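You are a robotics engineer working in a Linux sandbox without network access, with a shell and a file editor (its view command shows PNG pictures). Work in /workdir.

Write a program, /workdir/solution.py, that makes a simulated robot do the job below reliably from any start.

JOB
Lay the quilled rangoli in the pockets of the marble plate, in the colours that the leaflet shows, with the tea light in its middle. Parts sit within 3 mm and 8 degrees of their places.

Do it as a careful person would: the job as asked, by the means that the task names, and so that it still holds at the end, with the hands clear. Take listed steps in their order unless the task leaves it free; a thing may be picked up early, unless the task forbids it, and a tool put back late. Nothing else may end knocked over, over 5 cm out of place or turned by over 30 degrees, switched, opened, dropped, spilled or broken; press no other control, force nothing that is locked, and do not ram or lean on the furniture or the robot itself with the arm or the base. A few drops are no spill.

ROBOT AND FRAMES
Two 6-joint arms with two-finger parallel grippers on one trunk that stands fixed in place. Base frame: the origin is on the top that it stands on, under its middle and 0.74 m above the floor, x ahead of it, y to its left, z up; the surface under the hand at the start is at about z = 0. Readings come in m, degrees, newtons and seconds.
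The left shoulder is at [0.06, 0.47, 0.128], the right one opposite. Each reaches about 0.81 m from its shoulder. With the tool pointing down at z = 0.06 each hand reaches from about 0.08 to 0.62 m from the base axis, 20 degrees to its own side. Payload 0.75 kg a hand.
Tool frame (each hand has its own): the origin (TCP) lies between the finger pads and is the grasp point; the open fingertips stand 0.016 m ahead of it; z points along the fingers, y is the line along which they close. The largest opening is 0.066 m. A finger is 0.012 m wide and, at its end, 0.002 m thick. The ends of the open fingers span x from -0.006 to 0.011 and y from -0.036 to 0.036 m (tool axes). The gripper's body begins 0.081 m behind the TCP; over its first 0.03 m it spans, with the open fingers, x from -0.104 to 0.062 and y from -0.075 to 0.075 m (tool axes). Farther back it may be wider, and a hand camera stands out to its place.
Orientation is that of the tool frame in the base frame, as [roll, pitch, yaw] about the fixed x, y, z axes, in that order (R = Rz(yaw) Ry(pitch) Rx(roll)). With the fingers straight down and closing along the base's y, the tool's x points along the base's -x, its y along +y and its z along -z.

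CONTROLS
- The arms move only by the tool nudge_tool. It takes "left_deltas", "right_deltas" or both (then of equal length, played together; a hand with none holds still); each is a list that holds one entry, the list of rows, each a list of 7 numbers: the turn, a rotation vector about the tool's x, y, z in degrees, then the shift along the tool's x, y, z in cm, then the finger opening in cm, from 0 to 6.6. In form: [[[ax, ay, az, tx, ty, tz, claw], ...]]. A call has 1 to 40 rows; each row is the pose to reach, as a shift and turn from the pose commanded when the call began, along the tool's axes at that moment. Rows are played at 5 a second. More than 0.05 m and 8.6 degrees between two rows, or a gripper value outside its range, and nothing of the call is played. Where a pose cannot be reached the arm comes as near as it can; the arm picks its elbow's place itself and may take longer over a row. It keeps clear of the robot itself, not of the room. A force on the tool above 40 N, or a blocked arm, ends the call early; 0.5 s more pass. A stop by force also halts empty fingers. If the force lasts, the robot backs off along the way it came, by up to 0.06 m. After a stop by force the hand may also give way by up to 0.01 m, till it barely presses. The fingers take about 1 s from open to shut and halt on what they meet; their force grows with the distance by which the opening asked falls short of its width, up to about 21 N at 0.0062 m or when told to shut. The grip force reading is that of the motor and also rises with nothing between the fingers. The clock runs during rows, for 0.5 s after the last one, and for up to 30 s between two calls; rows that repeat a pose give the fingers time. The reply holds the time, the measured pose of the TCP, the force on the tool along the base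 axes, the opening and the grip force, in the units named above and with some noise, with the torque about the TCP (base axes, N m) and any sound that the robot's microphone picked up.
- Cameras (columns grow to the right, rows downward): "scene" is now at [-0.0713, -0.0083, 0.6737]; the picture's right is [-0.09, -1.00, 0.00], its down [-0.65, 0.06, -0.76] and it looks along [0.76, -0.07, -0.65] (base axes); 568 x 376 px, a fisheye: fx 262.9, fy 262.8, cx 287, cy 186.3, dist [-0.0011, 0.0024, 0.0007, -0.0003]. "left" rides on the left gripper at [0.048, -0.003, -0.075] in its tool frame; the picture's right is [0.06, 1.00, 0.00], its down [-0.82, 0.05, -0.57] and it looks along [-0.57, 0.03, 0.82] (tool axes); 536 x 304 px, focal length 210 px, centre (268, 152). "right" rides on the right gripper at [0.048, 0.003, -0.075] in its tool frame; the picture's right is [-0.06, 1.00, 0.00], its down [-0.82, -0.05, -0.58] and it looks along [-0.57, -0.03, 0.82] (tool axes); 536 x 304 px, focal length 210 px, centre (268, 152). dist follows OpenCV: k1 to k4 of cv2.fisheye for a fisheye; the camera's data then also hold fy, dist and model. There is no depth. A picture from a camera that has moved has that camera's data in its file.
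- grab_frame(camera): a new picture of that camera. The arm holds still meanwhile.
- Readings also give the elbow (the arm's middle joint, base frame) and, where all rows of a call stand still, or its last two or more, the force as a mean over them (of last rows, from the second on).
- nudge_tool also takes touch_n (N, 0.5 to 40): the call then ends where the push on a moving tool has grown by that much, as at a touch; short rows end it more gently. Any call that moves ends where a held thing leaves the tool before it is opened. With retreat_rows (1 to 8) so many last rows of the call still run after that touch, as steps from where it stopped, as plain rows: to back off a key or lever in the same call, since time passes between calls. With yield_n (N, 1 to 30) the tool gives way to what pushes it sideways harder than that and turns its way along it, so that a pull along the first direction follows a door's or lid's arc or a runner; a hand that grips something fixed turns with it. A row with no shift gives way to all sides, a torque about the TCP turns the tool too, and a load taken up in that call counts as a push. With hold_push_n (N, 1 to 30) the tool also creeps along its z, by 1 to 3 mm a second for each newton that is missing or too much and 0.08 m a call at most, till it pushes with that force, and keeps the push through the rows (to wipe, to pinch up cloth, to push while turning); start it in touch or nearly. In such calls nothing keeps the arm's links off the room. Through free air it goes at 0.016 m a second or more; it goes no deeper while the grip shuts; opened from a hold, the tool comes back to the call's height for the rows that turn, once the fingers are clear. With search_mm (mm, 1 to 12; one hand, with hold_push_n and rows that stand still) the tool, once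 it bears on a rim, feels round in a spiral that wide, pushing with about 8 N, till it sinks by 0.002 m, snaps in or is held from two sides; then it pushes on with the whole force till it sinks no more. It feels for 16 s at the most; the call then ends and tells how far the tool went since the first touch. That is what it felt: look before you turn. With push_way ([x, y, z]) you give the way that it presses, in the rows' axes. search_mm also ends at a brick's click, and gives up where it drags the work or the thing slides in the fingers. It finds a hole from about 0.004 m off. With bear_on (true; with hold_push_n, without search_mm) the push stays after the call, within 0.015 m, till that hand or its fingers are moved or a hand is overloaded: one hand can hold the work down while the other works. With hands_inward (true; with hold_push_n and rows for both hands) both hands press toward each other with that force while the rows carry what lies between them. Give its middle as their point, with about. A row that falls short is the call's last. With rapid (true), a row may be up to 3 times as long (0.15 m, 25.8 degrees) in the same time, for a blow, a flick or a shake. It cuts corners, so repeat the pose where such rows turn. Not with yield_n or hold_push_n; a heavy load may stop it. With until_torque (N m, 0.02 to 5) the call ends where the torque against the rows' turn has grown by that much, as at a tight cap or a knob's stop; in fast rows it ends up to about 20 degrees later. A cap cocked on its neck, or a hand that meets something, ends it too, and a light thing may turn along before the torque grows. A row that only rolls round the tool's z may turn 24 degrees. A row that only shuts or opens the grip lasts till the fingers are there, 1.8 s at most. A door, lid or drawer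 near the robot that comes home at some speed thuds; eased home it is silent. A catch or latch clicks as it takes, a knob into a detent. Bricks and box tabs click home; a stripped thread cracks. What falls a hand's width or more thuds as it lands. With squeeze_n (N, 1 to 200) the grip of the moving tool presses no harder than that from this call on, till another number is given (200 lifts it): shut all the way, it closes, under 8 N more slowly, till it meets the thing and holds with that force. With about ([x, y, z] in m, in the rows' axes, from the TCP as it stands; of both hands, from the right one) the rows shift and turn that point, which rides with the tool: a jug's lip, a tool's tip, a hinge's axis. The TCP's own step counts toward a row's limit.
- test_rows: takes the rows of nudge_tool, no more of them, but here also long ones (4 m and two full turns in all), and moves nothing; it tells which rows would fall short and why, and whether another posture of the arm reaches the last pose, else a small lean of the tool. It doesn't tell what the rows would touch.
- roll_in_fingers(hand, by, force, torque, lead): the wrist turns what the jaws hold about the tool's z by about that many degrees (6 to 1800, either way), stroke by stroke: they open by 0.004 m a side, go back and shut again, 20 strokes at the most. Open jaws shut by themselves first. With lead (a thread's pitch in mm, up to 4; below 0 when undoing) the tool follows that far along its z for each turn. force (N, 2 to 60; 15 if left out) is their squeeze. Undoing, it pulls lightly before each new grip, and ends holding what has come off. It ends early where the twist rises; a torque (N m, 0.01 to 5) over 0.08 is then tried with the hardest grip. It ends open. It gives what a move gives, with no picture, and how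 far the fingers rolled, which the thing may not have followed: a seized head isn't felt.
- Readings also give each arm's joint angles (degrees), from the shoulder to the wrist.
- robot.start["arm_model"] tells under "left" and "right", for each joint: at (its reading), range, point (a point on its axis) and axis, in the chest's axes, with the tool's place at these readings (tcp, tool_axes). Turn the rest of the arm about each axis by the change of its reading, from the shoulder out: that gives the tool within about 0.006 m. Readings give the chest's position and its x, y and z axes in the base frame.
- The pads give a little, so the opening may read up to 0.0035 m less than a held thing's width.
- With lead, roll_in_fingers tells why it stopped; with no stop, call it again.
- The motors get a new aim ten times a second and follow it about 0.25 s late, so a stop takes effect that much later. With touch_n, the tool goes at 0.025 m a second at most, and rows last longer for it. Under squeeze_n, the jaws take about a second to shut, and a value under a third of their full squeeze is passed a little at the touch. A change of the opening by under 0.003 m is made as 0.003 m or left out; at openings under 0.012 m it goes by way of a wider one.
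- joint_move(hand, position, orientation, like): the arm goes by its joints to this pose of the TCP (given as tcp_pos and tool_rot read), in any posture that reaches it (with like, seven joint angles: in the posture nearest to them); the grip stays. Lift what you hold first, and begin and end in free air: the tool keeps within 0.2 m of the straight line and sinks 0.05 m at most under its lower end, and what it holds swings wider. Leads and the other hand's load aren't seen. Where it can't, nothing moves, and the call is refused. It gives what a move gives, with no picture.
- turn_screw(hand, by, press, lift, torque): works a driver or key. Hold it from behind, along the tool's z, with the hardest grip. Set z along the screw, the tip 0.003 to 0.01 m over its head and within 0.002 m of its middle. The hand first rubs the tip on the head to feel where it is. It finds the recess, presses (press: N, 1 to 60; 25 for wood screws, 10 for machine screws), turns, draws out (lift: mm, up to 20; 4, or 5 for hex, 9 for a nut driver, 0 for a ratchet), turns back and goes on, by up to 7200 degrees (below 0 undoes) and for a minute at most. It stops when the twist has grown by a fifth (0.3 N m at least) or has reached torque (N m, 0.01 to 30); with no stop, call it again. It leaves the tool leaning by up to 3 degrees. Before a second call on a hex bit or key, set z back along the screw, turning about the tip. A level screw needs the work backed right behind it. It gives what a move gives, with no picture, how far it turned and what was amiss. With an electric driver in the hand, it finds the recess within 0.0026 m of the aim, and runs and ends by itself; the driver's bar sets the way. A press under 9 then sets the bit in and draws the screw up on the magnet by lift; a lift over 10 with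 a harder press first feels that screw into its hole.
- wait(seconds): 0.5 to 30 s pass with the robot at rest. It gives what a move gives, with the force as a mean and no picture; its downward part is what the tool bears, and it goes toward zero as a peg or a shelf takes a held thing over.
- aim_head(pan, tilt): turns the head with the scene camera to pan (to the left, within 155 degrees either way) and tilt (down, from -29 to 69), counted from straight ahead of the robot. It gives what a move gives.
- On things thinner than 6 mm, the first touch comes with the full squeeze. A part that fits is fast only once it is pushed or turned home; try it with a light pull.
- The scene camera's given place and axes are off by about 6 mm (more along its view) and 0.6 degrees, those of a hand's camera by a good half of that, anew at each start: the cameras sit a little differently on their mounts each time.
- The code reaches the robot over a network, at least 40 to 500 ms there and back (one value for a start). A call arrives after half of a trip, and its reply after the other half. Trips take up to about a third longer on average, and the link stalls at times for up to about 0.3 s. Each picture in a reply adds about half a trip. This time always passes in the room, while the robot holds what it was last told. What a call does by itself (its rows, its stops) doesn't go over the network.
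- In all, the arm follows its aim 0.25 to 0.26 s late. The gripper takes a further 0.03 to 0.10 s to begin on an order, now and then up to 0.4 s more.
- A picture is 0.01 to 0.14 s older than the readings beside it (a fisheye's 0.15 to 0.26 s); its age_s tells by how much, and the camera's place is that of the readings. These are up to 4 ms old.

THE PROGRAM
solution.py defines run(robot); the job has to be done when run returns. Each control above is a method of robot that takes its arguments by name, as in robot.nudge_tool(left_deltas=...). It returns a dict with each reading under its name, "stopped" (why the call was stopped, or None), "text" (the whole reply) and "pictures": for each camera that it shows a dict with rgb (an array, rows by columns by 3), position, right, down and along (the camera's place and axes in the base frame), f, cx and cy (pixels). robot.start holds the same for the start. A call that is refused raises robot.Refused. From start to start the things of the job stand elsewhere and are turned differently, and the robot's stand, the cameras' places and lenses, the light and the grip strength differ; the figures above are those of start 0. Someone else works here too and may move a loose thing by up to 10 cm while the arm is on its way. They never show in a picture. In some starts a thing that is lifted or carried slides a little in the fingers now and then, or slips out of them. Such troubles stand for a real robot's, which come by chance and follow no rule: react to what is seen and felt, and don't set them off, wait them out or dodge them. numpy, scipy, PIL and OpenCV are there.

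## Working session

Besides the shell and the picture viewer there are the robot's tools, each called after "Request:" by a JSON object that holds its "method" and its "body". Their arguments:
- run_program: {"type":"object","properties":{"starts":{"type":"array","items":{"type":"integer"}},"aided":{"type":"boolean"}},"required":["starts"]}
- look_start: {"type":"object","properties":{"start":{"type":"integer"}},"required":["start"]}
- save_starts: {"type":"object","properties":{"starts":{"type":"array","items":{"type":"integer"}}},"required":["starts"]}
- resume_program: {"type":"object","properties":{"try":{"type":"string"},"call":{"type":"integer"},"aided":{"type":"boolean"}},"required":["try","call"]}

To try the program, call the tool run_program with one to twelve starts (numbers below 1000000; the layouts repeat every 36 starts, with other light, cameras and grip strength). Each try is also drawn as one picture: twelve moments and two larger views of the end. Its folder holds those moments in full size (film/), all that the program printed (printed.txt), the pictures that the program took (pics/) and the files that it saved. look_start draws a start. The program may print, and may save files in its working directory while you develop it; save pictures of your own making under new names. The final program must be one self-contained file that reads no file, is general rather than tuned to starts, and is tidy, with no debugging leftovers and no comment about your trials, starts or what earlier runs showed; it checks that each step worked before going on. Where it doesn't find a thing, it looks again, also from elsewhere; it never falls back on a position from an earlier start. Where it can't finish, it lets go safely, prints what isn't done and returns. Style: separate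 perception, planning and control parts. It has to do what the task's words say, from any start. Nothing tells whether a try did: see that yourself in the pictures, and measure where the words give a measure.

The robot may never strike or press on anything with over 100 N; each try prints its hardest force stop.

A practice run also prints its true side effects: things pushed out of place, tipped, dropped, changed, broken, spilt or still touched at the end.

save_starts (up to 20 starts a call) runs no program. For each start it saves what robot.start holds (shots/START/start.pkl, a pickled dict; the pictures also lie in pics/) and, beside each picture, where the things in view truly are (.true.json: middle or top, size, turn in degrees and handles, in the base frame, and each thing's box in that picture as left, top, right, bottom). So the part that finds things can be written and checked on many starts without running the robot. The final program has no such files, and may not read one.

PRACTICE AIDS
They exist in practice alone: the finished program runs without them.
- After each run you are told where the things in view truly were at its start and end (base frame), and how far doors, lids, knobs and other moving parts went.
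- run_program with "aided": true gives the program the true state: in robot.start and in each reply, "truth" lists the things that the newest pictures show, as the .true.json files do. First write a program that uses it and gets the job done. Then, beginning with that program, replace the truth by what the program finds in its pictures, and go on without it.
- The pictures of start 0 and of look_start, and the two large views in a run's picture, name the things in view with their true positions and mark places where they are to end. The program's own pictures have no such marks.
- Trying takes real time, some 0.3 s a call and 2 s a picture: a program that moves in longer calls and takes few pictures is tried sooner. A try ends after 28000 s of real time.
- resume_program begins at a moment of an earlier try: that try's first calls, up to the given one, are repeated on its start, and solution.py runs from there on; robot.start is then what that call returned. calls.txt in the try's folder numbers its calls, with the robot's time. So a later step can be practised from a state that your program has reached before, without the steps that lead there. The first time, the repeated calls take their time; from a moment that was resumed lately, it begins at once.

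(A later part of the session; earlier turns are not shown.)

```bash
cd /workdir; sed -n 420,540p src/2_perception.py; cat src/3_arm.py
```

```text
def fit_body(views, kind, near, ground):
    """The pose of a part, however it lies, from its silhouettes, and their misfit in pixels."""
    shape = KINDS[kind].shape
    seen = [(view, blob_extent(view, kind, near)) for view in views]
    seen = [(view, blob) for view, blob in seen if blob and blob[1].mean() < 0.6]
    if len(seen) < 2:
        return None, np.inf
    lower = level(z=-shape.height / 2)
    body = apply(lower, corners(shape)[::2])

    def pose_at(state, start):
        return frame(near + state[:3] * MM) @ start @ frame(turn=state[3:6] * 4 * DEG)

    def misses(state, start):
        points = np.maximum(apply(pose_at(state, start), body), [-1, -1, ground])
        rows = []
        for (view, (extent, cut)), shift in zip(seen, state[7:].reshape(-1, 2)):
            beyond = ((view.project(points) + shift) @ BEARINGS.T).max(0) + state[6] - extent
            rows.append(np.where(cut, np.minimum(beyond, 0), beyond))
        return np.concatenate(rows + [0.02 * state[3:6], 2 * state[6:7], 0.7 * state[7:]])

    tilts = np.array([(0, 0), (25, 0), (-25, 0), (0, 25), (0, -25), (90, 0)]) * DEG
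    starts = [level(yaw=yaw) @ frame(turn=(*tilt, 0))
              for yaw in np.arange(0, shape.period or np.pi, 45 * DEG) for tilt in tilts]
    fits = [(least_squares(misses, np.zeros(7 + 2 * len(seen)), args=(start,), loss="soft_l1",
                           max_nfev=12), start) for start in starts]
    fit, start = min(fits, key=lambda entry: entry[0].cost)
    pose = pose_at(fit.x, start)
    if pose[2, 2] < 0:
        pose = pose @ frame(turn=(np.pi, 0, 0))
    if not shape.period:
        pose = pose @ level(yaw=np.arctan2(pose[2, 1], pose[2, 0]))        # x up the slope
    return pose @ lower, abs(fit.fun[:len(seen) * len(BEARINGS)]).mean()


def colour_share(view, kind, pose):
    """The share of the visible top of a part at this pose that has the part's colour."""
    shape = KINDS[kind].shape
    scales = (0.82, 0.92) if shape is HOLDER else (0.6, 0.75, 0.9)
    rings = np.vstack([shape.outline.points * scale for scale in scales])
    pixels = view.project(apply(pose, rings + [0, 0, shape.height]))
    seen = view.visible(pixels)[0]
    if seen.mean() < 0.6:
        return np.nan
    return view.sample(view.colour(kind), pixels[None])[0][seen].mean()


def surfaces(view):
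    """Masks of the bare table, which is wood or mat, and of what is grey like the trays."""
    hue, saturation, _ = cv2.split(view.hsv)
    table = (abs(saturation - 0.33) < 0.18) & ((abs(hue - 37) < 15) | (abs(hue - 160) < 22))
    return table, ~table & (saturation < 0.25)


def ground_under(view, part):
    """Height of what a loose part stands on, the table or a tray."""
    points, normals = KINDS[part.kind].shape.outline
    around = np.vstack([points + gap * MM * normals for gap in (3, 6)])
    pixels = view.project(apply(part.pose, around))
    table, tray = (view.sample(mask, pixels[None])[0] @ view.visible(pixels)[0]
                   for mask in surfaces(view))
    return 0.0 if table > tray else TRAY_FLOOR


def crowd_around(view, part):
    """The points near a loose part that are not the flat ground it stands on."""
    ground = part.pose[2, 3]
    view.hide_part(part.kind, part.pose)
    chart = Chart(view, part.pose[:2, 3], ground + 10 * MM, 60 * MM, MM)

    def solid(mask):
        seen = (mask & chart.seen).astype(np.uint8)
        return cv2.morphologyEx(seen, cv2.MORPH_OPEN, np.ones((3, 3)))

    table, grey = (chart.draw(mask) > 0.5 for mask in surfaces(view))
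    if ground < TRAY_FLOOR / 2:
        taken = solid(~table)
    else:
        rim = cv2.dilate(solid(table), cv2.getStructuringElement(cv2.MORPH_ELLIPSE, (11, 11)))
        taken = solid(~grey) | rim
    return chart.points[taken > 0]


def is_bare(view, spot, radius):
    """Whether the table is seen to be bare around a spot."""
    chart = Chart(view, spot, 0, radius, 3 * MM)
    return (chart.draw(surfaces(view)[0]) * chart.seen).mean() > 0.96


def find_leaflet(view, plate):
    """Pose of the middle of the leaflet's foot, x pointing away, and its half width."""
    chart = Chart(view, plate[:2, 3] + [0.2, 0], 0, 0.36, 2.5 * MM)
    _, saturation, value = cv2.split(chart.draw(view.hsv))
    off_plate = norm(chart.points[..., :2] - plate[:2, 3], axis=2) > PLATE_RADIUS + 14 * MM
    paper = (saturation < 0.14) & (value > 0.6 * np.percentile(value[~off_plate], 80))
    foot = off_plate & (chart.points[..., 0] > plate[0, 3])
    foot &= np.roll(saturation > 0.2, 3, 1) & ~np.roll(paper, 1, 1)
    for ahead in range(5):
        foot &= np.roll(paper, -ahead, 1)
    points, best = chart.points[foot], []
    for yaw in np.arange(-25, 25.1, 0.5) * DEG:
        depths = points @ [np.cos(yaw), np.sin(yaw), 0]
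        for depth in depths[::4]:
            line = points[abs(depths - depth) < 3 * MM]
            if len(line) > len(best):
                best, pose = line, level(yaw=yaw)
    if len(best) < 40:
        return None
    local = apply(inv(pose), best)
    low, high = np.percentile(local[:, 1], (1, 99))
    middle = level(np.median(local[:, 0]) - chart.step, (low + high) / 2)
    return pose @ middle, max((high - low) / 2, LEAFLET_WIDTH - (high - low) / 2)


def leaflet_corners(foot, half_width):
    top = LEAFLET_HEIGHT * np.tan(LEAFLET_LEAN), LEAFLET_HEIGHT
    return apply(foot, [(x, y, z) for x, z in ((0, 0), top) for y in (-half_width, half_width)])


# ----------------------------------------------------------------------- the arm's model

JOINTS = [0, 1, 3, 4, 5, 6]        # the third of the seven readings has no joint behind it
WRIST_BEND = 4                     # with this joint straight, the wrist is singular
# Likely size of the errors: joint offsets, the camera's shift and turn, the foot's shift and tilt.
ERROR_SPREAD = np.r_[[2.5 * DEG] * 6, 3 * MM, 3 * MM, 7 * MM, [0.4 * DEG] * 3,
                     2 * MM, 2 * MM, 0.7 * MM, [0.5 * DEG] * 2]


def read_pose(reply, hand):
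    roll, pitch, yaw = np.array(reply[hand + "_tool_rot"]) * DEG
    return (frame(reply[hand + "_tcp_pos"], (0, 0, yaw))
            @ frame(turn=(0, pitch, 0)) @ frame(turn=(roll, 0, 0)))


def screws(axes, points, pose):
    """How a pose moves, along its own axes, per turn about each of the given lines."""
    shifts = np.cross(axes, pose[:3, 3] - points)
    return np.hstack([shifts @ pose[:3, :3], axes @ pose[:3, :3]]).T


class Chain:
    """Kinematics of one arm, with the errors of its joints, its camera's mount and its foot."""

    def __init__(self, start, hand):
        model, chest = start["arm_model"][hand], np.array(start["chest position"])
        self.home = np.array(model["at"])[JOINTS] * DEG
        self.limits = np.array(model["range"])[JOINTS] * DEG
        self.points = np.array(model["point"])[JOINTS] + chest
        self.axes = np.array(model["axis"])[JOINTS]
        self.axes /= norm(self.axes, axis=1, keepdims=True)
        self.tool = frame(model["tcp"] + chest)
        u, _, v = np.linalg.svd(np.array(model["tool_axes"]).T)
        self.tool[:3, :3] = u @ v
        self.shoulder = self.points[1]
        self.wrist = apply(inv(self.tool), self.points[4])
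        self.mount = inv(read_pose(start, hand)) @ camera_pose(start["pictures"][hand])
        self.set_errors(0 * ERROR_SPREAD)

    def set_errors(self, errors):
        self.errors, base = errors, frame(self.points[0])
        self.foot = base @ frame(errors[12:15], (*errors[15:], 0)) @ inv(base)

    def lines(self, joints):
        """The tool's pose, and the axis and a point of each joint."""
        turn, shift, axes, points = self.foot[:3, :3], self.foot[:3, 3], [], []
        for axis, point, angle in zip(self.axes, self.points, joints - self.home):
            axes.append(turn @ axis)
            points.append(turn @ point + shift)
            turn = turn @ cv2.Rodrigues(axis * angle)[0]
            shift = points[-1] - turn @ point
        moved = np.eye(4)
        moved[:3, :3], moved[:3, 3] = turn, shift
        return moved @ self.tool, np.array(axes), np.array(points)

    def pose(self, joints):
        return self.lines(joints)[0]

    def reported(self, readings):
        """The pose that the robot itself takes the tool to have."""
        return inv(self.foot) @ self.pose(readings)

    def heading(self, point):
        """The direction from the shoulder to a point, as seen from above."""
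        return np.arctan2(point[1] - self.shoulder[1], point[0] - self.shoulder[0])

    def stretch(self, pose):
        """Distance from the shoulder to the wrist."""
        return norm(apply(pose, self.wrist) - self.shoulder)

    def solve(self, pose, near=None):
        """Joint angles for a pose, next to the given ones or else with the least wrist roll."""
        if near is None:
            joints = self.home.copy()
            wanted, now = (self.heading(apply(p, self.wrist)) for p in (pose, self.tool))
            joints[0] += self.axes[0, 2] * wrap(wanted - now)
            joints[5] += np.sign(self.axes[5, 2]) * (yaw_of(pose) - yaw_of(self.pose(joints)))
        else:
            joints = near.copy()
        for _ in range(25):
            reached, axes, points = self.lines(joints)
            step = np.linalg.solve(screws(axes, points, reached), twist(inv(reached) @ pose))
            joints += step / max(1, abs(step).max() / 0.4)
            if abs(step).max() < 1e-3:
                break
        return wrap(joints) if near is None else joints

    def true_joints(self, readings):
        return readings + self.errors[:6]

    def camera(self, readings):
        mount = self.mount @ frame(self.errors[6:9], self.errors[9:12])
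        return self.pose(self.true_joints(readings)) @ mount

    def sensitivity(self, readings, thing):
        """How a thing seems to move, along its own axes, per unit of each of the errors."""
        _, axes, points = self.lines(self.true_joints(readings))
        columns = [screws(axes, points, thing)]
        for body in (self.camera(readings), frame(points[0])):
            turns = screws(body[:3, :3].T, body[:3, 3], thing)
            columns += [np.vstack([turns[3:], np.zeros((3, 3))]), turns]
        return -np.hstack(columns)[:, :len(ERROR_SPREAD)]


# One view of the plate: the arm, its joint readings, the plate's pose in the camera's frame.
Sighting = namedtuple("Sighting", "chain readings plate information")
MODEL_NOISE = spread(0.2 * MM, 0.15 * MM, 0.025 * DEG, 0.025 * DEG)


def calibrate(chains, sightings, first_guess):
    """Fit the errors of both arms to their sightings; gives the plate's pose and the worst miss."""
    prior = np.r_[ERROR_SPREAD, ERROR_SPREAD, 12 * MM, 12 * MM, 2 * DEG] ** -2.0
    state = np.r_[chains[0].errors, chains[1].errors, 0, 0, 0]
    shares = dict(zip(chains, np.arange(len(state) - 3).reshape(2, -1)))
    for robust in [0] * 4 + [1] * 4:
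        plate = first_guess @ level(state[-3], state[-2], 0, state[-1])
        normal, pull, worst = np.diag(prior), -prior * state, 0.0
        for chain, readings, seen, information in sightings:
            rows = np.zeros((6, len(state)))
            rows[:, shares[chain]] = chain.sensitivity(readings, plate)
            rows[[0, 1, 5], [-3, -2, -1]] = 1
            miss = twist(inv(plate) @ chain.camera(readings) @ seen)
            weight = inv(inv(information) + MODEL_NOISE)
            weight /= 1 + robust * miss @ weight @ miss / 50
            normal += rows.T @ weight @ rows
            pull += rows.T @ weight @ miss
            worst = max(worst, norm(miss[:2]))
        state += np.linalg.solve(normal, pull)
        for chain, share in shares.items():
            chain.set_errors(state[share])
    return plate, worst
```

```bash
cd /workdir; cat src/4_planning.py src/5_control.py
```

```text
# ------------------------------------------------------------------------------ planning

DOWN = np.diag([-1.0, 1.0, -1.0, 1.0])      # fingers down, the camera on the robot's side
PADS = np.array([3, 0, 12]) * MM            # the point of the tool that grips
TIPS = np.array([3, 0, 16]) * MM
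MAX_STRETCH = 0.592
CLEARANCE = 12 * MM
CARRY = 60 * MM                             # height of a carried part's underside
LEANS = np.array([0, 8, -8, 15, -15, 21, -21, 27, -27]) * DEG
# Turns of the hand on a long part that will do for moving it aside, and their costs.
SKEWS = [(0, 0), (25 * DEG, 1.5), (-25 * DEG, 1.5), (90 * DEG, 2.5), (45 * DEG, 3), (-45 * DEG, 3)]
TIPPING = 51 * DEG                          # slant at which a part falls from its side to its face
OPEN = 66 * MM
FINGER_WIDTH = 18 * MM
FINGER_ROOM = 8.5 * MM                      # what a finger needs beside a part
WALL_BEHIND, WALL_BESIDE = 0.22, 0.81       # room for the hands, from the leaflet's foot


def box_points(*boxes):
    """Points of the tool on boxes, each given in mm as its ends in x, half width and ends in z."""
    return np.array([(x, y, z) for xs, half, zs in boxes for x in np.linspace(*xs, 3)
                     for y in np.linspace(-half, half, 5) for z in set(zs)]) * MM


# The hand's fingers, their carriers, rail, camera, bracket and wrist.
HAND = box_points(((-6, 11), 36, (16, 16)), ((-6, 24), 48, (-20, -20)), ((-10, 38), 62, (-52, -52)),
                  ((-35, 35), 75, (-70, -112)), ((40, 66), 28, (-62, -115)),
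                  ((-104, -40), 28, (-81, -81)), ((-130, -40), 28, (-120, -165)),
                  ((-45, 45), 45, (-160, -240)))
# The points that the robot itself keeps out of a ball around each arm's foot.
GUARDED = box_points(((-2, 7), 40, (14, 14)), ((-23, 25), 61, (-53, -53)),
                     ((-104, -40), 28, (-81, -81)))


def tool_at(point, yaw, lean, tool_point=PADS):
    """The tool pose that puts a point of the tool at a place; it leans about its closing line."""
    return level(*point, yaw) @ DOWN @ frame(turn=(0, lean, 0)) @ frame(-np.asarray(tool_point))


def span(shape, turn):
    """The middle and the width of a shape between fingers that are turned so on it."""
    along, across, _ = apply(level(yaw=-turn), shape.outline.points).T
    across = across[abs(along) < FINGER_WIDTH / 2]
    return level(yaw=turn)[:3, 1] * (across.max() + across.min()) / 2, np.ptp(across)


def grip_on(pose, shape, turn, lean):
    """The tool pose that grips a part; at a turn of 0 the fingers close across its width."""
    point = span(shape, turn)[0] + [0, 0, shape.grip + 5 * MM * abs(np.sin(lean))]
    return tool_at(apply(pose, point), yaw_of(pose) + turn, lean)


def raised(pose, height):
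    return level(z=height) @ pose


def turns_for(shape, pocket=None):
    """The ways round in which the hand can hold a part, loose or in its pocket."""
    if shape.period:
        return np.array([0, np.pi])
    if pocket is not None and shape is COIL:
        return np.array([0, 25, -25, 180, 155, -155]) * DEG
    return np.arange(0, 360, 30) * DEG


def room_beside(part, turn):
    """The free width beside a loose part, where the fingers go down at this turn."""
    if part.crowd is None:
        return np.inf
    shape = KINDS[part.kind].shape
    along, across, _ = (apply(inv(grip_on(part.pose, shape, turn, 0)), part.crowd) - PADS).T
    return abs(across[abs(along) < FINGER_WIDTH / 2]).min(initial=np.inf) - span(shape, turn)[1] / 2


def finger_gap(room):
    """How far beside a part the open fingers go down."""
    return np.clip(room - 5.5 * MM, 3 * MM, 7 * MM)


def over_rim(tool):
    """By how much a tool pose has to be raised for its fingertips to clear a tray's rim."""
    return max(TRAY_RIM + MM - apply(tool, TIPS)[2], 0)


def lowest_point(part, pose):
    return apply(pose, corners(KINDS[part.kind].shape))[:, 2].min()


def slant(part, turn):
    """The sine of the angle between a tilted part's sides and the pads that close at this turn."""
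    return abs(level(yaw=yaw_of(part.pose) + turn)[:3, 1] @ part.pose[:3, 2])


def finger_cost(part, turn):
    cramped = np.interp(room_beside(part, turn) - FINGER_ROOM, (0, MM, 6 * MM), (8, 2, 0))
    return cramped + (slant(part, turn) / 0.25) ** 2


def way_out(part):
    """The short shift that takes a part farthest from what crowds it."""
    points = apply(part.pose, KINDS[part.kind].shape.outline.points[::4])
    offsets = points[:, None, :2] - part.crowd[::3, :2]

    def gap(shift):
        return sum(norm(offsets + share * shift, axis=2).min() for share in (0.5, 1))

    angles = np.arange(0, 360, 20) * DEG
    return level(*max(16 * MM * np.c_[np.cos(angles), np.sin(angles)], key=gap))


# How a part gets from one pose to another: the hand's turn on it at either end and its lean.
Move = namedtuple("Move", "cost hand pick_turn place_turn lean")


class Planner:
    """Knows what the arms can reach and what they have to keep clear of."""

    def __init__(self, chains):
        self.chains = chains
        self.leaflet = level(1.0), 0.0          # out of reach, until it has been seen
        self.ball = 0.114                       # radius of the ball around an arm's foot
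        self.known = {}

    def set_leaflet(self, leaflet):
        self.leaflet, self.known = leaflet, {}

    def widen_ball(self):
        self.ball, self.known = self.ball + 4 * MM, {}

    def clearance(self, tool):
        points = apply(tool, HAND)
        foot, half_width = self.leaflet
        x, y, z = apply(inv(foot), points).T
        front = z * np.sin(LEAFLET_LEAN) - x * np.cos(LEAFLET_LEAN)
        leaflet = np.max([front, abs(y) - half_width, z - LEAFLET_HEIGHT], axis=0)
        neck = norm(points[:, :2], axis=1) - 0.05
        table = points[HAND[:, 2] < -0.05, 2] - 0.03
        walls = np.minimum(WALL_BEHIND - x, WALL_BESIDE - abs(points[:, 1] - foot[1, 3]))
        return np.concatenate([leaflet, neck, table, walls]).min()

    def foot_gap(self, chain, joints):
        """How far the hand is from the ball around the arm's foot, as the robot reckons it."""
        tool = chain.reported(joints - chain.errors[:6])
        points = apply(tool, GUARDED) - [*chain.shoulder[:2], 0.05]
        return norm(points * [1, 1, 1.23], axis=1).min() - self.ball

    def in_work_area(self, point):
        """Whether a part may lie at this point: on the table, and not behind the leaflet."""
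        foot, half_width = self.leaflet
        x, y, _ = apply(inv(foot), point)
        return point[0] > 0.03 and abs(y) < 0.74 and x < (0.14 if abs(y) > half_width else 0)

    def pose_cost(self, hand, tool):
        """How awkward a pose is; infinite if it is out of reach or too near to something."""
        chain = self.chains[hand]
        stretch = chain.stretch(tool)
        gap = self.clearance(tool) if stretch < MAX_STRETCH else 0
        if gap < CLEARANCE:
            return np.inf
        joints = chain.solve(tool)
        low, high = chain.limits.T
        margin = min(*(joints - low), *(high - joints), joints[WRIST_BEND])
        gap = min(gap, self.foot_gap(chain, joints))
        if margin < 12 * DEG or gap < CLEARANCE:
            return np.inf
        strains = (stretch - 0.55) / 0.025, (0.035 - gap) / 0.012, (35 - margin / DEG) / 15
        rolls = 0.5 * joints[3] ** 2 + 0.15 * joints[5] ** 2
        return sum(max(0, strain) ** 2 for strain in strains) + rolls

    def grip_cost(self, hand, pose, shape, turn, lean):
        key = (hand, id(shape), *np.round([*pose[:3, 3], yaw_of(pose), turn, lean], 4))
            tool = grip_on(pose, shape, turn, lean)
            reachable = self.chains[hand].stretch(raised(tool, 25 * MM)) < MAX_STRETCH
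            self.known[key] = self.pose_cost(hand, tool) if reachable else np.inf

    def move(self, part, goal, pocket=None, skew=0.0):
        """The easiest way for one hand to take a part to the goal; its cost may be infinite."""
        shape, best = KINDS[part.kind].shape, Move(np.inf, None, 0, 0, 0)
        picks = [(turn, finger_cost(part, turn)) for turn in turns_for(shape) + skew]
        for hand in self.chains:
            for lean in LEANS:
                lean_cost = (lean / (11 * DEG)) ** 2
                if lean_cost >= best.cost:
                    break
                places = [(self.grip_cost(hand, goal, shape, turn, lean), turn)
                          for turn in turns_for(shape, pocket) + skew]
                if min(places)[0] == np.inf:
                    continue
                for turn, awkward in picks:
                    pick_cost = self.grip_cost(hand, part.pose, shape, turn, lean) + awkward
                    for place_cost, place_turn in places:
                        cost = lean_cost + pick_cost + place_cost
                        if cost < best.cost and (shape is not PETAL or turn == place_turn):
                            best = Move(cost, hand, turn, place_turn, lean)
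        return best

    def assign(self, parts, pockets, plate):
        """The part, pocket and move to begin with, out of the best pairing of them all."""
        moves = [[self.move(part, plate @ pocket.seat, pocket) for pocket in pockets]
                 for part in parts]
        count = min(len(parts), len(pockets))
        pairings = (list(enumerate(order)) for order in permutations(range(len(pockets)), count))
        pairs = min(pairings, key=lambda pairs: sum(min(moves[i][j].cost, 25) for i, j in pairs))
        i, j = min(pairs, key=lambda pair: (moves[pair[0]][pair[1]].hand or "~",
                                            moves[pair[0]][pair[1]].cost))
        return parts[i], pockets[j], moves[i][j]

    def relay(self, part, pocket, plate, spots):
        """A free spot and the move to it, from which a hand can take the part to its pocket."""
        period, best, goal = KINDS[part.kind].shape.period, Move(np.inf, None, 0, 0, 0), None
        stopovers = [Part(part.kind, level(*spot, 0, yaw), part.score)
                     for spot, yaw in product(spots, np.arange(0, period or 1, 60 * DEG))]
        for (skew, penalty), between in product(SKEWS if period else SKEWS[:1], stopovers):
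            if penalty < best.cost:
                first = self.move(part, between.pose, skew=skew)
                if first.cost + penalty < best.cost:
                    second = self.move(between, plate @ pocket.seat, pocket)
                    cost = first.cost + penalty + second.cost
                    if cost < best.cost:
                        best, goal = first._replace(cost=cost), between.pose
        return goal, best

    def easiest(self, hand, tools, height=0.0):
        """The least awkward of some tool poses, judged that much higher; None if none will do."""
        costs = [self.pose_cost(hand, raised(tool, height)) for tool in tools]
        return tools[np.argmin(costs)] if min(costs, default=np.inf) < np.inf else None

    def tipping(self, hand, part, plate, spots):
        """Tool poses that pinch a part on its side by its faces, and hold it aslant on a spot."""
        shape = KINDS[part.kind].shape
        edge = np.r_[apply(part.pose, [0, 0, shape.height / 2])[:2],
                     apply(part.pose, corners(shape))[:, 2].max() - 4.5 * MM]
        facing = np.arctan2(part.pose[1, 2], part.pose[0, 2])
        pinches = [tool_at(edge, facing + turn * DEG, 0, TIPS) for turn in (-90, 90)]
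        pinch = self.easiest(hand, pinches)
        if pinch is None:
            return None, None
        side = np.sign(pinch[:3, 1] @ part.pose[:3, 2])
        roll = frame(TIPS, (-side * TIPPING, 0, 0)) @ frame(-TIPS)
        slanted = [tool_at((*spot, 16 * MM), yaw, 0, TIPS) @ roll
                   for spot, yaw in product(spots, np.arange(0, 360, 30) * DEG)]
        slanted = [tool for tool in slanted
                   if norm(apply(tool, HAND)[:, :2] - plate[:2, 3], axis=1).min() > PLATE_RADIUS]
        return pinch, self.easiest(hand, slanted, 28 * MM)

    def parking(self, hand):
        return tool_at((0.27, self.chains[hand].shoulder[1] * 0.95, 0.22), 0, 0)

    def within_reach(self, hand, tool, margin=CLEARANCE):
        """The pose, drawn toward the parking place and turned as far as need be."""
        way = self.parking(hand)[:2, 3] - tool[:2, 3]
        for shift in np.arange(0, norm(way), 8 * MM):
            for turn in np.array([0, 15, -15]) * DEG:
                pose = level(*(way / norm(way) * shift)) @ tool
                pose[:3, :3] = level(yaw=turn)[:3, :3] @ pose[:3, :3]
                if self.pose_cost(hand, pose) < np.inf and self.clearance(pose) > margin:
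                    return pose
        return self.parking(hand)

    def viewpoint(self, hand, target, distance, yaw, lean, margin=30 * MM):
        """A pose from which the hand's camera sees the target just over the fingertips."""
        ahead = np.array([0.048, 0, -0.075]) + distance * np.array([-0.276, 0, 0.961])
        return self.within_reach(hand, tool_at(target, yaw, lean, ahead), margin)

    def route(self, hand, joints, goal):
        """Joint angles that lead to the goal without coming near to anything."""
        chain = self.chains[hand]
        start, end = chain.pose(joints), chain.solve(goal)
        floor = min(start[2, 3], goal[2, 3]) - 8 * MM

        def gap(angles):
            return min(self.clearance(chain.pose(angles)), self.foot_gap(chain, angles))

        needed = min(25 * MM, gap(joints), gap(end)) - 3 * MM

        def margin(path):
            return min(min(gap(angles) - needed, chain.pose(angles)[2, 3] - floor)
                       for a, b in zip([joints] + path, path)
                       for angles in np.linspace(a, b, int(abs(b - a).max() / (8 * DEG)) + 6))

        def detours():
            yield [end]
            hub = np.array([0.27, 0.5 * chain.shoulder[1], max(start[2, 3], goal[2, 3]) + 0.02])
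            for share in (0.15, 0.3, 0.6, 1):
                first, second = (frame(share * (hub - p[:3, 3])) @ p for p in (start, goal))
                yield [chain.solve(first, joints), chain.solve(second, end), end]

        tried = []
        for path in detours():
            tried.append((margin(path), path))
            if tried[-1][0] >= 0:
                break
        return max(tried, key=lambda entry: entry[0])[1]


# ------------------------------------------------------------------------------- control

ROW_SHIFT, ROW_TURN, MAX_ROWS = 28 * MM, 8 * DEG, 36
STILL = 3                  # rows after which the hand has come to rest
MAX_SAG = 4 * DEG
SQUEEZE = 17.0             # newtons


class Interrupted(Exception):
    """A move ended early: the hand met something or lost what it held."""


class FellShort(Interrupted):
    """The robot kept the hand from a pose that is too near to its own body."""


class Arm:
    """Moves one arm to true poses in spite of its joints' offsets and friction."""

    def __init__(self, robot, hand, chain):
        self.robot, self.hand, self.chain = robot, hand, chain
        self.white = np.ones(3)
        self.claw = OPEN
        self.take_readings(robot.start)
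        self.aim = chain.solve(frame(robot.start[hand + "_tcp_pos"]) @ DOWN, self.readings)
        self.sag = self.readings - self.aim

    def take_readings(self, reply):
        near = np.array(reply[self.hand + "_joint angles"])[JOINTS] * DEG
        self.readings = self.chain.solve(self.chain.foot @ read_pose(reply, self.hand), near)
        self.opening = reply[self.hand + "_grip_width"]

    @property
    def joints(self):
        return self.chain.true_joints(self.readings)

    @property
    def pose(self):
        return self.chain.pose(self.joints)

    def load(self, joints):
        """How far beyond a middling reach the hand is; the shoulder sags and sticks with it."""
        return norm(self.chain.pose(joints)[:2, 3] - self.chain.shoulder[:2]) - 0.33

    def slack(self, joints):
        """Somewhat less than how far each joint trails its aim."""
        shoulder = 0.48 + 1.4 * max(self.load(joints), -0.1)
        return np.array([0.06, shoulder, 0.2, 0.06, 0.08, 0.08]) * DEG

    def follow(self, path, rest=0, touching=False):
        """Pass through these true joint angles, leading each joint by its slack.

        In free air, what the joints then trail by tells how far they sag.
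        """
        before, joints = self.readings, self.joints
        way = np.clip((self.aim - self.readings + self.sag) / self.slack(joints), -1, 1)
        load, aims = self.load(joints), [self.aim]
        for goal in path:
            way = np.where(abs(goal - joints) > 0.03 * DEG, np.sign(goal - joints), way)
            sag = self.sag + [0, 4 * DEG * (self.load(goal) - load), 0, 0, 0, 0]
            lead = way * self.slack(goal) - sag
            aims += self.rows_between(aims[-1], goal - self.chain.errors[:6] + lead)
            joints = goal
        self.play(aims[1:] + [aims[-1]] * rest)
        if not touching:
            lag, slack = self.readings - self.aim, self.slack(self.joints)
            sag = np.where(way * (self.readings - before) > 0.5 * DEG, lag + way * slack,
                           np.clip(sag, lag - slack, lag + slack))
            self.sag = np.clip(sag, -MAX_SAG, MAX_SAG)

    def rows_between(self, start, end):
        """Aims from start to end in steps that a row allows, slowing toward the end."""
        count = 1
        while True:
            shares = np.linspace(0, 1, count + 1)
            aims = start + (shares + 0.5 * shares ** 2 * (1 - shares))[:, None] * (end - start)
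            poses = [self.chain.pose(aim) for aim in aims]
            steps = np.array([twist(inv(a) @ b) for a, b in zip(poses, poses[1:])])
            excess = max(norm(steps[:, :3], axis=1).max() / ROW_SHIFT,
                         norm(steps[:, 3:], axis=1).max() / ROW_TURN)
            if excess <= 1:
                return list(aims[1:])
            count = int(count * excess) + 1

    def play(self, aims, **options):
        while aims:
            origin, rows = inv(self.chain.pose(self.aim)), []
            for aim in aims[:MAX_ROWS]:
                step = twist(origin @ self.chain.pose(aim))
                if norm(step[3:]) > 160 * DEG:
                    break
                row = np.r_[step[3:] / DEG, step[:3] * 100, round(self.claw * 100, 3)]
                rows.append(row.tolist())
            reply = self.robot.nudge_tool(**{self.hand + "_deltas": [rows]}, **options)
            self.take_readings(reply)
            self.aim, aims = aims[len(rows) - 1], aims[len(rows):]
            if reply["stopped"]:
                self.aim = self.readings
                raise Interrupted(reply["stopped"])
            if "out of reach" in reply["text"]:
                self.aim = self.readings - self.sag
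                raise FellShort("the hand fell short of its aim")

    def trace(self, poses, rest=0, touching=False):
        """Pass through poses that lie close together."""
        path = [self.joints]
        for pose in poses:
            path.append(self.chain.solve(pose, path[-1]))
            if norm(self.chain.pose(path[-1])[:3, 3] - pose[:3, 3]) > 2 * MM:
                raise Interrupted("the arm is too short for this move")
        self.follow(path[1:], rest, touching)

    def line(self, goal, rest=0, touching=False):
        """Go straight to a pose."""
        step = twist(inv(self.pose) @ goal)
        count = int(max(norm(step[:3]) / 0.014, norm(step[3:]) / (6 * DEG))) + 1
        shares = np.arange(1, count + 1) / count
        self.trace([self.pose @ frame(s * step[:3], s * step[3:]) for s in shares], rest, touching)

    def settle(self, goal, across, up, tries=4):
        """Go to a pose and correct until the hand is near enough; False if it is held up."""
        for attempt in range(tries):
            self.line(goal, STILL)
            miss = self.pose[:3, 3] - goal[:3, 3]
            log('    settle', miss * 1000)  #D
            if miss[2] > up + (1.5 if attempt else 3.5) * MM:
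                return False
            if norm(miss[:2]) < across and abs(miss[2]) < up:
                break
        return True

    def set_claw(self, opening):
        self.claw = min(opening, OPEN)
        self.play([self.aim], squeeze_n=SQUEEZE)

    @property
    def holding(self):
        """Whether the fingers are shut on something."""
        return self.claw == 0 and self.opening > 8 * MM

    def anchor(self):
        """In free air, command an absolute pose, so that the aim is known exactly again."""
        pose = self.chain.reported(self.aim)
        roll, pitch = np.arctan2(pose[2, 1], pose[2, 2]), -np.arcsin(pose[2, 0])
        angles = np.array([roll, pitch, yaw_of(pose)])
        try:
            self.take_readings(self.robot.joint_move(
                hand=self.hand, position=pose[:3, 3].tolist(), orientation=(angles / DEG).tolist(),
                like=np.insert(self.aim / DEG, 2, 0).tolist()))
        except self.robot.Refused:
            return
        self.sag = self.readings - self.aim

    def look(self):
        """A view from the hand's camera; the hand has to be at rest."""
        picture = self.robot.grab_frame(camera=self.hand)["pictures"][self.hand]
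        view = View(picture, self.chain.camera(self.readings), self.white)
        view.hide_fingers(self.pose, self.opening)
        VIEWS.append(view)  #D
        return view
```

```bash
cd /workdir; sed -n 1,400p src/6_job.py
```

```text
# ------------------------------------------------------------------------------- the job

class Failure(Exception):
    """The job cannot go on."""


ROUGH = spread(8 * MM, 10 * MM, 3 * DEG, 3 * DEG)
IN_PLACE = spread(1 * MM, 0.6 * MM, 0.15 * DEG, 0.32 * DEG)
WIDE_SEARCH = (10, 7, 5, 3, 2, 1.5, 1.5)
# Views of the plate for calibrating: distance, turn from the arm's direction, lean.
CALIBRATION_VIEWS = [(0.27, 0, 0), (0.24, 85, 15), (0.17, 40, -15), (0.17, -40, 20),
                     (0.22, -90, -10)]
# Spots of the table's left half to look at for parts; those of the right half mirror them.
NEAR_SPOTS = [(0.26, 0.54), (0.44, 0.44), (0.34, 0.36), (0.22, 0.3), (0.16, 0.14)]
FAR_SPOTS = [(0.13, 0.04), (0.28, 0.04), (0.42, 0.15), (0.5, 0.36), (0.38, 0.64), (0.16, 0.64)]
# Spots where a part may be set down on its way, if they are seen to be bare.
RELAY_SPOTS = [(x, y) for y in (0, 0.06, -0.06, 0.12, -0.12, 0.18, -0.18)
               for x in (0.17, 0.125, 0.38)]


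class Bench:
    """Both arms and what their cameras and the head's have found out about the table."""

    def __init__(self, robot):
        self.robot = robot
        self.chains = {hand: Chain(robot.start, hand) for hand in ("left", "right")}
        self.arms = {hand: Arm(robot, hand, chain) for hand, chain in self.chains.items()}
        self.shades = {arm: [] for arm in self.arms.values()}        # of the marble, per camera
        self.planner = Planner(self.chains)
        self.busy = None           # the arm that is not parked
        self.plate = None
        self.filled = []           # pockets that hold their part
        self.loose = []            # parts seen lying about
        self.mistaken = []         # sightings that were no part on a closer look
        self.snags = np.zeros((0, 3))          # where fingers went down in vain

    def travel(self, arm, goal, rest=0):
        """Move through the air, after the other arm has made way."""
        if self.busy not in (None, arm):
            self.park()
        self.busy = arm
        arm.follow(self.planner.route(arm.hand, arm.joints, goal), rest)

    def rise(self, arm, height=CARRY):
        """Take the hand straight up until its fingertips are that high."""
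        way = height + 6 * MM - apply(arm.pose, TIPS)[2]
        if way > 3 * MM:
            arm.line(self.planner.within_reach(arm.hand, raised(arm.pose, way)))

    def park(self):
        if self.busy:
            self.travel(self.busy, self.planner.parking(self.busy.hand))
        self.busy = None

    def arm_for(self, spot):
        """The arm on the spot's side; near the middle, the one that is out already."""
        if self.busy and abs(spot[1]) < 0.08:
            return self.busy
        return self.arms["left" if spot[1] > 0 else "right"]

    def missing(self):
        return [pocket.kind for pocket in POCKETS if pocket not in self.filled]

    def hide_filled(self, view, kind=None):
        """Hide the parts that are laid, or only those that could be taken for the given kind."""
        for pocket in self.filled:
            if kind in (None, pocket.kind, "tea light"):
                view.hide_part(pocket.kind, self.plate @ pocket.seat)

    def overview(self, with_leaflet=False):
        """The head camera's view, with the arms out of the way, and the plate in it."""
        self.park()
        for pan, tilt in ((0, 55), (0, 45), (20, 60), (-20, 60)):
            self.robot.aim_head(pan=pan, tilt=tilt)
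            self.robot.wait(seconds=0.5)
            picture = self.robot.grab_frame(camera="scene")["pictures"]["scene"]
            view = View(picture, camera_pose(picture))
            VIEWS.append(view)  #D
            score, plate = match_plate(view, (0.3, 0), 0.24)
            log('overview', score, twist(plate) * U)  #D
            if score > 0.45:
                view.balance(white_of(marble_shades(view, plate)))
                if not with_leaflet or find_leaflet(view, plate):
                    return view, plate
        raise Failure("the plate or the leaflet is not to be seen")

    def sight_plate(self, arm, near):
        """Look, and find the plate without trusting the arm's readings much."""
        view = arm.look()
        _, rough = match_plate(view, near[:2, 3], 0.07)
        rough = level(*rough[:3, 3], yaw_of(near) + wrap(yaw_of(rough) - yaw_of(near), 60 * DEG))
        for pocket in self.filled:
            view.hide_part(pocket.kind, rough @ pocket.seat)
        fit = fit_plate(view, rough, ROUGH, self.filled, WIDE_SEARCH)
        log('sight', arm.hand, fit.count, fit.share, fit.swell, twist(inv(near) @ fit.pose) * U)  #D
        if fit.count < 60 or fit.share < 0.6:
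            return None
        self.shades[arm].append(marble_shades(view, fit.pose))
        arm.white = white_of(np.vstack(self.shades[arm]))
        return Sighting(arm.chain, arm.readings, inv(view.pose) @ fit.pose, fit.information)

    def view_of(self, arm, thing, distance, turn, lean):
        """A pose for looking at a thing; turn and lean are in degrees."""
        yaw = arm.chain.heading(thing[:3, 3]) + turn * DEG
        return self.planner.viewpoint(arm.hand, thing[:3, 3], distance, yaw, lean * DEG, 45 * MM)

    def calibrate(self, guess):
        """Learn both arms' errors from views of the plate; tells whether these agreed."""
        chains, sightings, plate = list(self.chains.values()), [], guess
        for arm in self.arms.values():
            way, heading = guess[:3, 3] - arm.chain.shoulder, arm.chain.heading(guess[:3, 3])
            aside = guess[:3, 3] - way * [1, 1, 0] * (1 - 0.3 / norm(way[:2]))
            poses = [self.view_of(arm, guess, *aspect) for aspect in CALIBRATION_VIEWS]
            poses += [tool_at(aside + [0, 0, 0.2], heading - 60 * DEG, 0),
                      tool_at(aside + [0, 0, 0.1], heading, 0)]
            for pose in poses:
                self.travel(arm, self.planner.within_reach(arm.hand, pose, 30 * MM), STILL + 1)
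                sighting = self.sight_plate(arm, plate)
                if sighting:
                    sightings.append(sighting)
                    plate, worst = calibrate(chains, sightings, guess)
                    if worst > 3 * MM:
                        return False
            if sum(s.chain is arm.chain for s in sightings) < 4:
                return False
        log('calib', worst * 1000, twist(plate) * U, *[c.errors / ERROR_SPREAD for c in self.chains.values()])  #D
        self.plate = plate
        return True

    def prepare(self):
        """Park the arms, find plate and leaflet, and calibrate while the plate lies still."""
        for arm in self.arms.values():
            self.busy = arm
            arm.line(self.planner.parking(arm.hand))
            arm.anchor()
        self.busy = None
        view, seen = self.overview(with_leaflet=True)
        for _ in range(5):
            self.planner.set_leaflet(find_leaflet(view, seen))
            agreed, before = self.calibrate(seen), seen
            if not agreed:
                for chain in self.chains.values():
                    chain.set_errors(0 * ERROR_SPREAD)
            view, seen = self.overview(with_leaflet=True)
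            if agreed and apart(seen, before) < 7 * MM:
                view.pose = level(*(self.plate - seen)[:2, 3]) @ view.pose
                self.planner.set_leaflet(find_leaflet(view, self.plate) or self.planner.leaflet)
                return
        raise Failure("the arms cannot be calibrated on the plate")

    def see_plate(self, view):
        """The plate's pose as this close view shows it; None if it is not where it was."""
        self.hide_filled(view)
        fit = fit_plate(view, self.plate, IN_PLACE, self.filled, (8, 5, 3, 2, 1.5, 1.5))
        log('plate', fit.count, fit.share, fit.swell, twist(inv(self.plate) @ fit.pose) * U)  #D
        if fit.count < 15 or fit.share < 0.75:
            return None
        self.plate = level(*fit.pose[:2, 3], PLATE_TOP, yaw_of(fit.pose))
        return fit.pose

    def find_plate_again(self):
        """Find the plate after it was moved; the colours laid so far tell its turn."""
        view, seen = self.overview()
        turn = wrap(yaw_of(self.plate) - yaw_of(seen), 60 * DEG)
        nearest = level(*seen[:3, 3], yaw_of(self.plate) - turn)

        def matches(pose):
            shares = [colour_share(view, p.kind, pose @ p.seat) for p in self.filled[1:]]
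            return round(np.nansum(shares))

        plate = max(nearest, nearest @ level(yaw=np.copysign(60 * DEG, turn)), key=matches)
        arm = self.arm_for(plate[:2, 3])
        for aspect in CALIBRATION_VIEWS:
            self.travel(arm, self.view_of(arm, plate, *aspect), STILL)
            sighting = self.sight_plate(arm, plate)
            if sighting:
                plate = arm.chain.camera(sighting.readings) @ sighting.plate
                break
        self.plate = level(*plate[:2, 3], PLATE_TOP, yaw_of(plate))

    def review(self):
        """Look at the whole plate from two sides; a part that shows in neither is not laid."""
        arm, shares = self.arm_for(self.plate[:2, 3]), []
        arm.claw = OPEN
        for turn in (0, 60 * np.sign(arm.chain.shoulder[1])):
            for _ in range(2):
                self.travel(arm, self.view_of(arm, self.plate, 0.27, turn, 12), STILL)
                view = arm.look()
                _, seen = match_plate(view, self.plate[:2, 3], 0.03)
                if apart(seen, self.plate) < 6 * MM:
                    break
                self.find_plate_again()
            shares.append([colour_share(view, p.kind, self.plate @ p.seat) for p in self.filled])
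        log('REVIEW', np.array(shares).round(1).tolist())  #D
        for pocket, share in zip(list(self.filled), np.fmax(*shares)):
            if share < 0.4:
                self.filled.remove(pocket)

    def note(self, part):
        """Keep a part in mind, in place of earlier sightings of it."""
        self.forget(part)
        self.loose.append(part)

    def forget(self, part):
        self.loose = [old for old in self.loose if not same_part(old, part)]

    def dismiss(self, part, score=1.0):
        """Pass over a sighting from now on, unless it comes again with more than this score."""
        self.forget(part)
        self.mistaken.append(Part(part.kind, part.pose, score))

    def look_for_parts(self, arm, spot, turn=0.0, wanted=None):
        """Look down on a spot of the table; notes and gives the loose parts that are new."""
        arm.claw = OPEN
        self.travel(arm, self.planner.viewpoint(arm.hand, (*spot, 0), 0.3, turn, 16 * DEG), STILL)
        view, new = arm.look(), []
        view.hide(leaflet_corners(*self.planner.leaflet), 2)
        for kind in sorted(set(self.missing()), key=lambda kind: (kind != wanted, kind)):
            self.hide_filled(view, kind if kind == wanted else None)
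            for part in find_parts(view, kind):
                twins = [old for old in self.loose + self.mistaken if same_part(old, part)]
                better = all(twin.score < part.score for twin in twins)
                if better and self.planner.in_work_area(part.pose[:3, 3]):
                    self.note(part._replace(astray=any(twin.astray for twin in twins)))
                    new += [] if twins else [part]
        log('looked', spot, *[f'{p.kind} {p.score:.2f}@{p.pose[0,3]:.3f},{p.pose[1,3]:.3f}' for p in new])  #D
        return [part for part in new if part.kind == wanted]

    def survey(self, spots, turn=0.0, wanted=None):
        """Look at spots on both sides, or only until a new part of the wanted kind shows."""
        for arm in sorted(self.arms.values(), key=lambda arm: arm is not self.busy):
            side = np.sign(arm.chain.shoulder[1])
            for x, y in spots:
                new = self.look_for_parts(arm, (x, y * side), turn * side, wanted)
                if any(part.score > LIKELY for part in new):
                    return

    def search_near(self, kind, pose):
        """Look for a part that was moved or fell, around the place where it last was."""
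        arm = self.busy or self.arm_for(pose[:2, 3])
        for ahead in (0.04, 0.14, -0.06):
            new = self.look_for_parts(arm, (max(pose[0, 3] + ahead, 0.13), pose[1, 3]), wanted=kind)
            for part in new:
                self.note(part._replace(astray=kind != "tea light"))
            if any(part.score > LIKELY for part in new):
                return

    def candidates(self, kind, count):
        """The loose parts of a kind to use next; one that has gone astray comes first."""
        def known(least):
            parts = [part for part in self.loose if part.kind == kind and part.score > least]
            return sorted(parts, key=lambda part: -part.score)

        for turn in (0, -70 * DEG):
            if not known(0):
                self.mistaken = [part for part in self.mistaken if part.kind != kind or not turn]
                self.survey(NEAR_SPOTS + FAR_SPOTS, turn, kind)
        strays = [part._replace(astray=True) for part in known(0)
                  if part.astray or on_plate(part.pose, self.plate)]
        return strays[:1] or known(LIKELY)[:count] or known(0)[:1]

    def neighbours(self, pose):
        """Points on the upper edges of the other parts around a pose."""
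        others = [(self.plate @ pocket.seat, KINDS[pocket.kind].shape) for pocket in self.filled]
        others += [(old.pose, KINDS[old.kind].shape) for old in self.loose if old.score > LIKELY]
        edges = [apply(other, shape.outline.points + [0, 0, shape.height])
                 for other, shape in others if 18 * MM < apart(other, pose) < 0.09]
        return np.vstack([self.snags, *edges])

    def study(self, part):
        """Look at a part from three sides to find how it lies; None if that does not show."""
        arm, views = self.arm_for(part.pose[:2, 3]), []
        arm.claw = OPEN
        self.forget(part)
        if part.kind == "tea light":            # it has no colour to go by
            return part if part.score == 1 else None
        for turn in (0, 60, -60):
            self.travel(arm, self.view_of(arm, part.pose, 0.19, turn, -10), STILL)
            views.append(arm.look())
            self.hide_filled(views[-1], part.kind)
        ground = PLATE_TOP if apart(part.pose, self.plate) < PLATE_RADIUS - 20 * MM else 0
        pose, misfit = fit_body(views, part.kind, np.r_[part.pose[:2, 3], ground + 10 * MM], ground)
        log('STUDY', part.kind, misfit, *([] if pose is None else [pose[:3, 3] * 1000, tilt_of(pose) / DEG, yaw_of(pose) / DEG]))  #D
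        if misfit > 1.2:
            return None
        crowd = np.vstack([self.neighbours(pose), apply(self.plate, PLATE_RIM.points)])
        tips = apply(grip_on(pose, KINDS[part.kind].shape, 0, 0), TIPS)[2]
        return Part(part.kind, pose, 1.0, crowd[crowd[:, 2] > tips - 2 * MM], astray=True)

    def bare_spots(self):
        view, _ = self.overview()
        return [spot for spot in RELAY_SPOTS if is_bare(view, spot, 36 * MM)][:6]

    def inspect(self, arm, part, covariance=None):
        """Find a loose part in a close view; gives it and its pose's covariance, or None twice."""
        view, shape = arm.look(), KINDS[part.kind].shape
        self.hide_filled(view)
        rough = match_part(view, part.kind, view.colour(part.kind), part.pose[:3, 3], 20 * MM)
        start = part.pose
        if covariance is None or apart(rough.pose, part.pose) > 4 * MM:
            near = np.r_[rough.pose[:2, 3], ground_under(view, rough)]
            rough = match_part(view, part.kind, view.colour(part.kind), near, 10 * MM)
            start = turned_like(rough.pose, part.pose, shape)
            covariance = spread(4 * MM, 0.4 * MM, 0.2 * DEG, 10 * DEG if shape.period else DEG)
        fit = fit_part(view, part.kind, start, covariance)
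        log('inspect', part.kind, rough.score, fit.count, fit.share, fit.swell, twist(fit.pose) * U)  #D
        if rough.score < 0.65 or fit.share < 0.6:
            return None, None
        found = Part(part.kind, fit.pose, rough.score, face=face_of(view, part.kind, fit.pose))
        crowd = np.vstack([crowd_around(view, found), self.neighbours(fit.pose)])
        drift = spread(0.15 * MM, 0.15 * MM, 0, 0.1 * DEG)
        return found._replace(crowd=crowd), inv(inv(covariance) + fit.information) + drift


LIKELY = 0.63              # a sighting with this score is a part almost for sure


def same_part(one, other):
    return one.kind == other.kind and apart(one.pose, other.pose) < 22 * MM


# A part in the hand: as it lay before, its pose in the tool's frame, and the move under way.
Load = namedtuple("Load", "part held move")


class Job:
    """Takes the parts to their pockets one by one, and mends what goes wrong on the way."""

    def __init__(self, robot):
        self.bench = Bench(robot)
        self.planner = self.bench.planner
        self.load = None
        self.aims = dict.fromkeys(POCKETS, level())        # corrections, learnt from misses

    def close_in(self, arm, part, move):
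        """Lower the open hand over a part in two looks; gives the part if the move still suits."""
        bench, shape, planned, covariance = self.bench, KINDS[part.kind].shape, part, None
        bench.forget(part)
        arm.claw = OPEN
        for height, go in ((CARRY, bench.travel), (18 * MM, Arm.line)):
            tool = grip_on(part.pose, shape, move.pick_turn, move.lean)
            go(arm, self.planner.within_reach(arm.hand, raised(tool, height)), STILL)
            part, covariance = bench.inspect(arm, part, covariance)
            if part is None:
                bench.note(planned._replace(astray=True))
                bench.rise(arm)
                return None
            turned = wrap(yaw_of(part.pose) - yaw_of(planned.pose))
            room = room_beside(part, move.pick_turn)
            cramped = planned.crowd is None and room < FINGER_ROOM + 2 * MM
            log('room', room_beside(part, move.pick_turn) * 1000)  #D
            if cramped or abs(turned) > 20 * DEG or apart(part.pose, planned.pose) > 15 * MM:
                bench.note(part)
                bench.rise(arm)
                return None
        return part

    def pinch(self, arm, tool, widths, gap):
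        """Lower the fingers and shut them; tells whether they hold a thing between these widths."""
        arm.claw = min(max(widths) + 2 * gap, OPEN)
        arm.settle(raised(tool, 12 * MM), gap / 4, 3 * MM, 3)
        if arm.settle(tool, 1.2 * MM, 0.7 * MM):
            arm.set_claw(0)
        log('grip', arm.opening * 1000, twist(inv(tool) @ arm.pose) * U)  #D
        return arm.holding and min(widths) - 3.5 * MM < arm.opening < max(widths) + 1.5 * MM

    def grip(self, arm, part, move, gap, height=0.0):
        """Take hold of a part, the fingers going down this far beside it; tells whether it did."""
        shape, turn = KINDS[part.kind].shape, move.pick_turn
        middle, width = span(shape, turn)
        tool = raised(grip_on(part.pose, shape, turn, move.lean), height)
        widths = span(shape, 0)[1], width + shape.height * slant(part, turn)
        if self.pinch(arm, tool, widths, gap):
            held = inv(arm.pose) @ part.pose
            held[1, 3] -= apply(held, middle + [0, 0, shape.grip])[1]        # the fingers centre it
            self.load = Load(part, held, move)
        return self.load is not None

    def descend(self, arm, tool):
        """Bring the hand down to a little above a pose."""
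        self.bench.travel(arm, self.planner.within_reach(arm.hand, raised(tool, CARRY)))
        arm.line(self.planner.within_reach(arm.hand, raised(tool, 25 * MM)))

    def let_go(self, arm):
        if arm.claw == 0:
            arm.set_claw(arm.opening + 13 * MM)
        self.load = None
        arm.line(raised(arm.pose, 16 * MM))

    def draw_clear(self, part):
        """Pinch a part above the tray's rim and shift it to where the fingers have room."""
        bench, shape, shift = self.bench, KINDS[part.kind].shape, way_out(part)
        move = self.planner.move(part, shift @ part.pose)
        log('DRAW', move.hand, move.cost, move.pick_turn / DEG, move.lean / DEG)  #D
        if move.hand is None:
            return bench.dismiss(part)
        arm = bench.arms[move.hand]
        part = self.close_in(arm, part, move)
```

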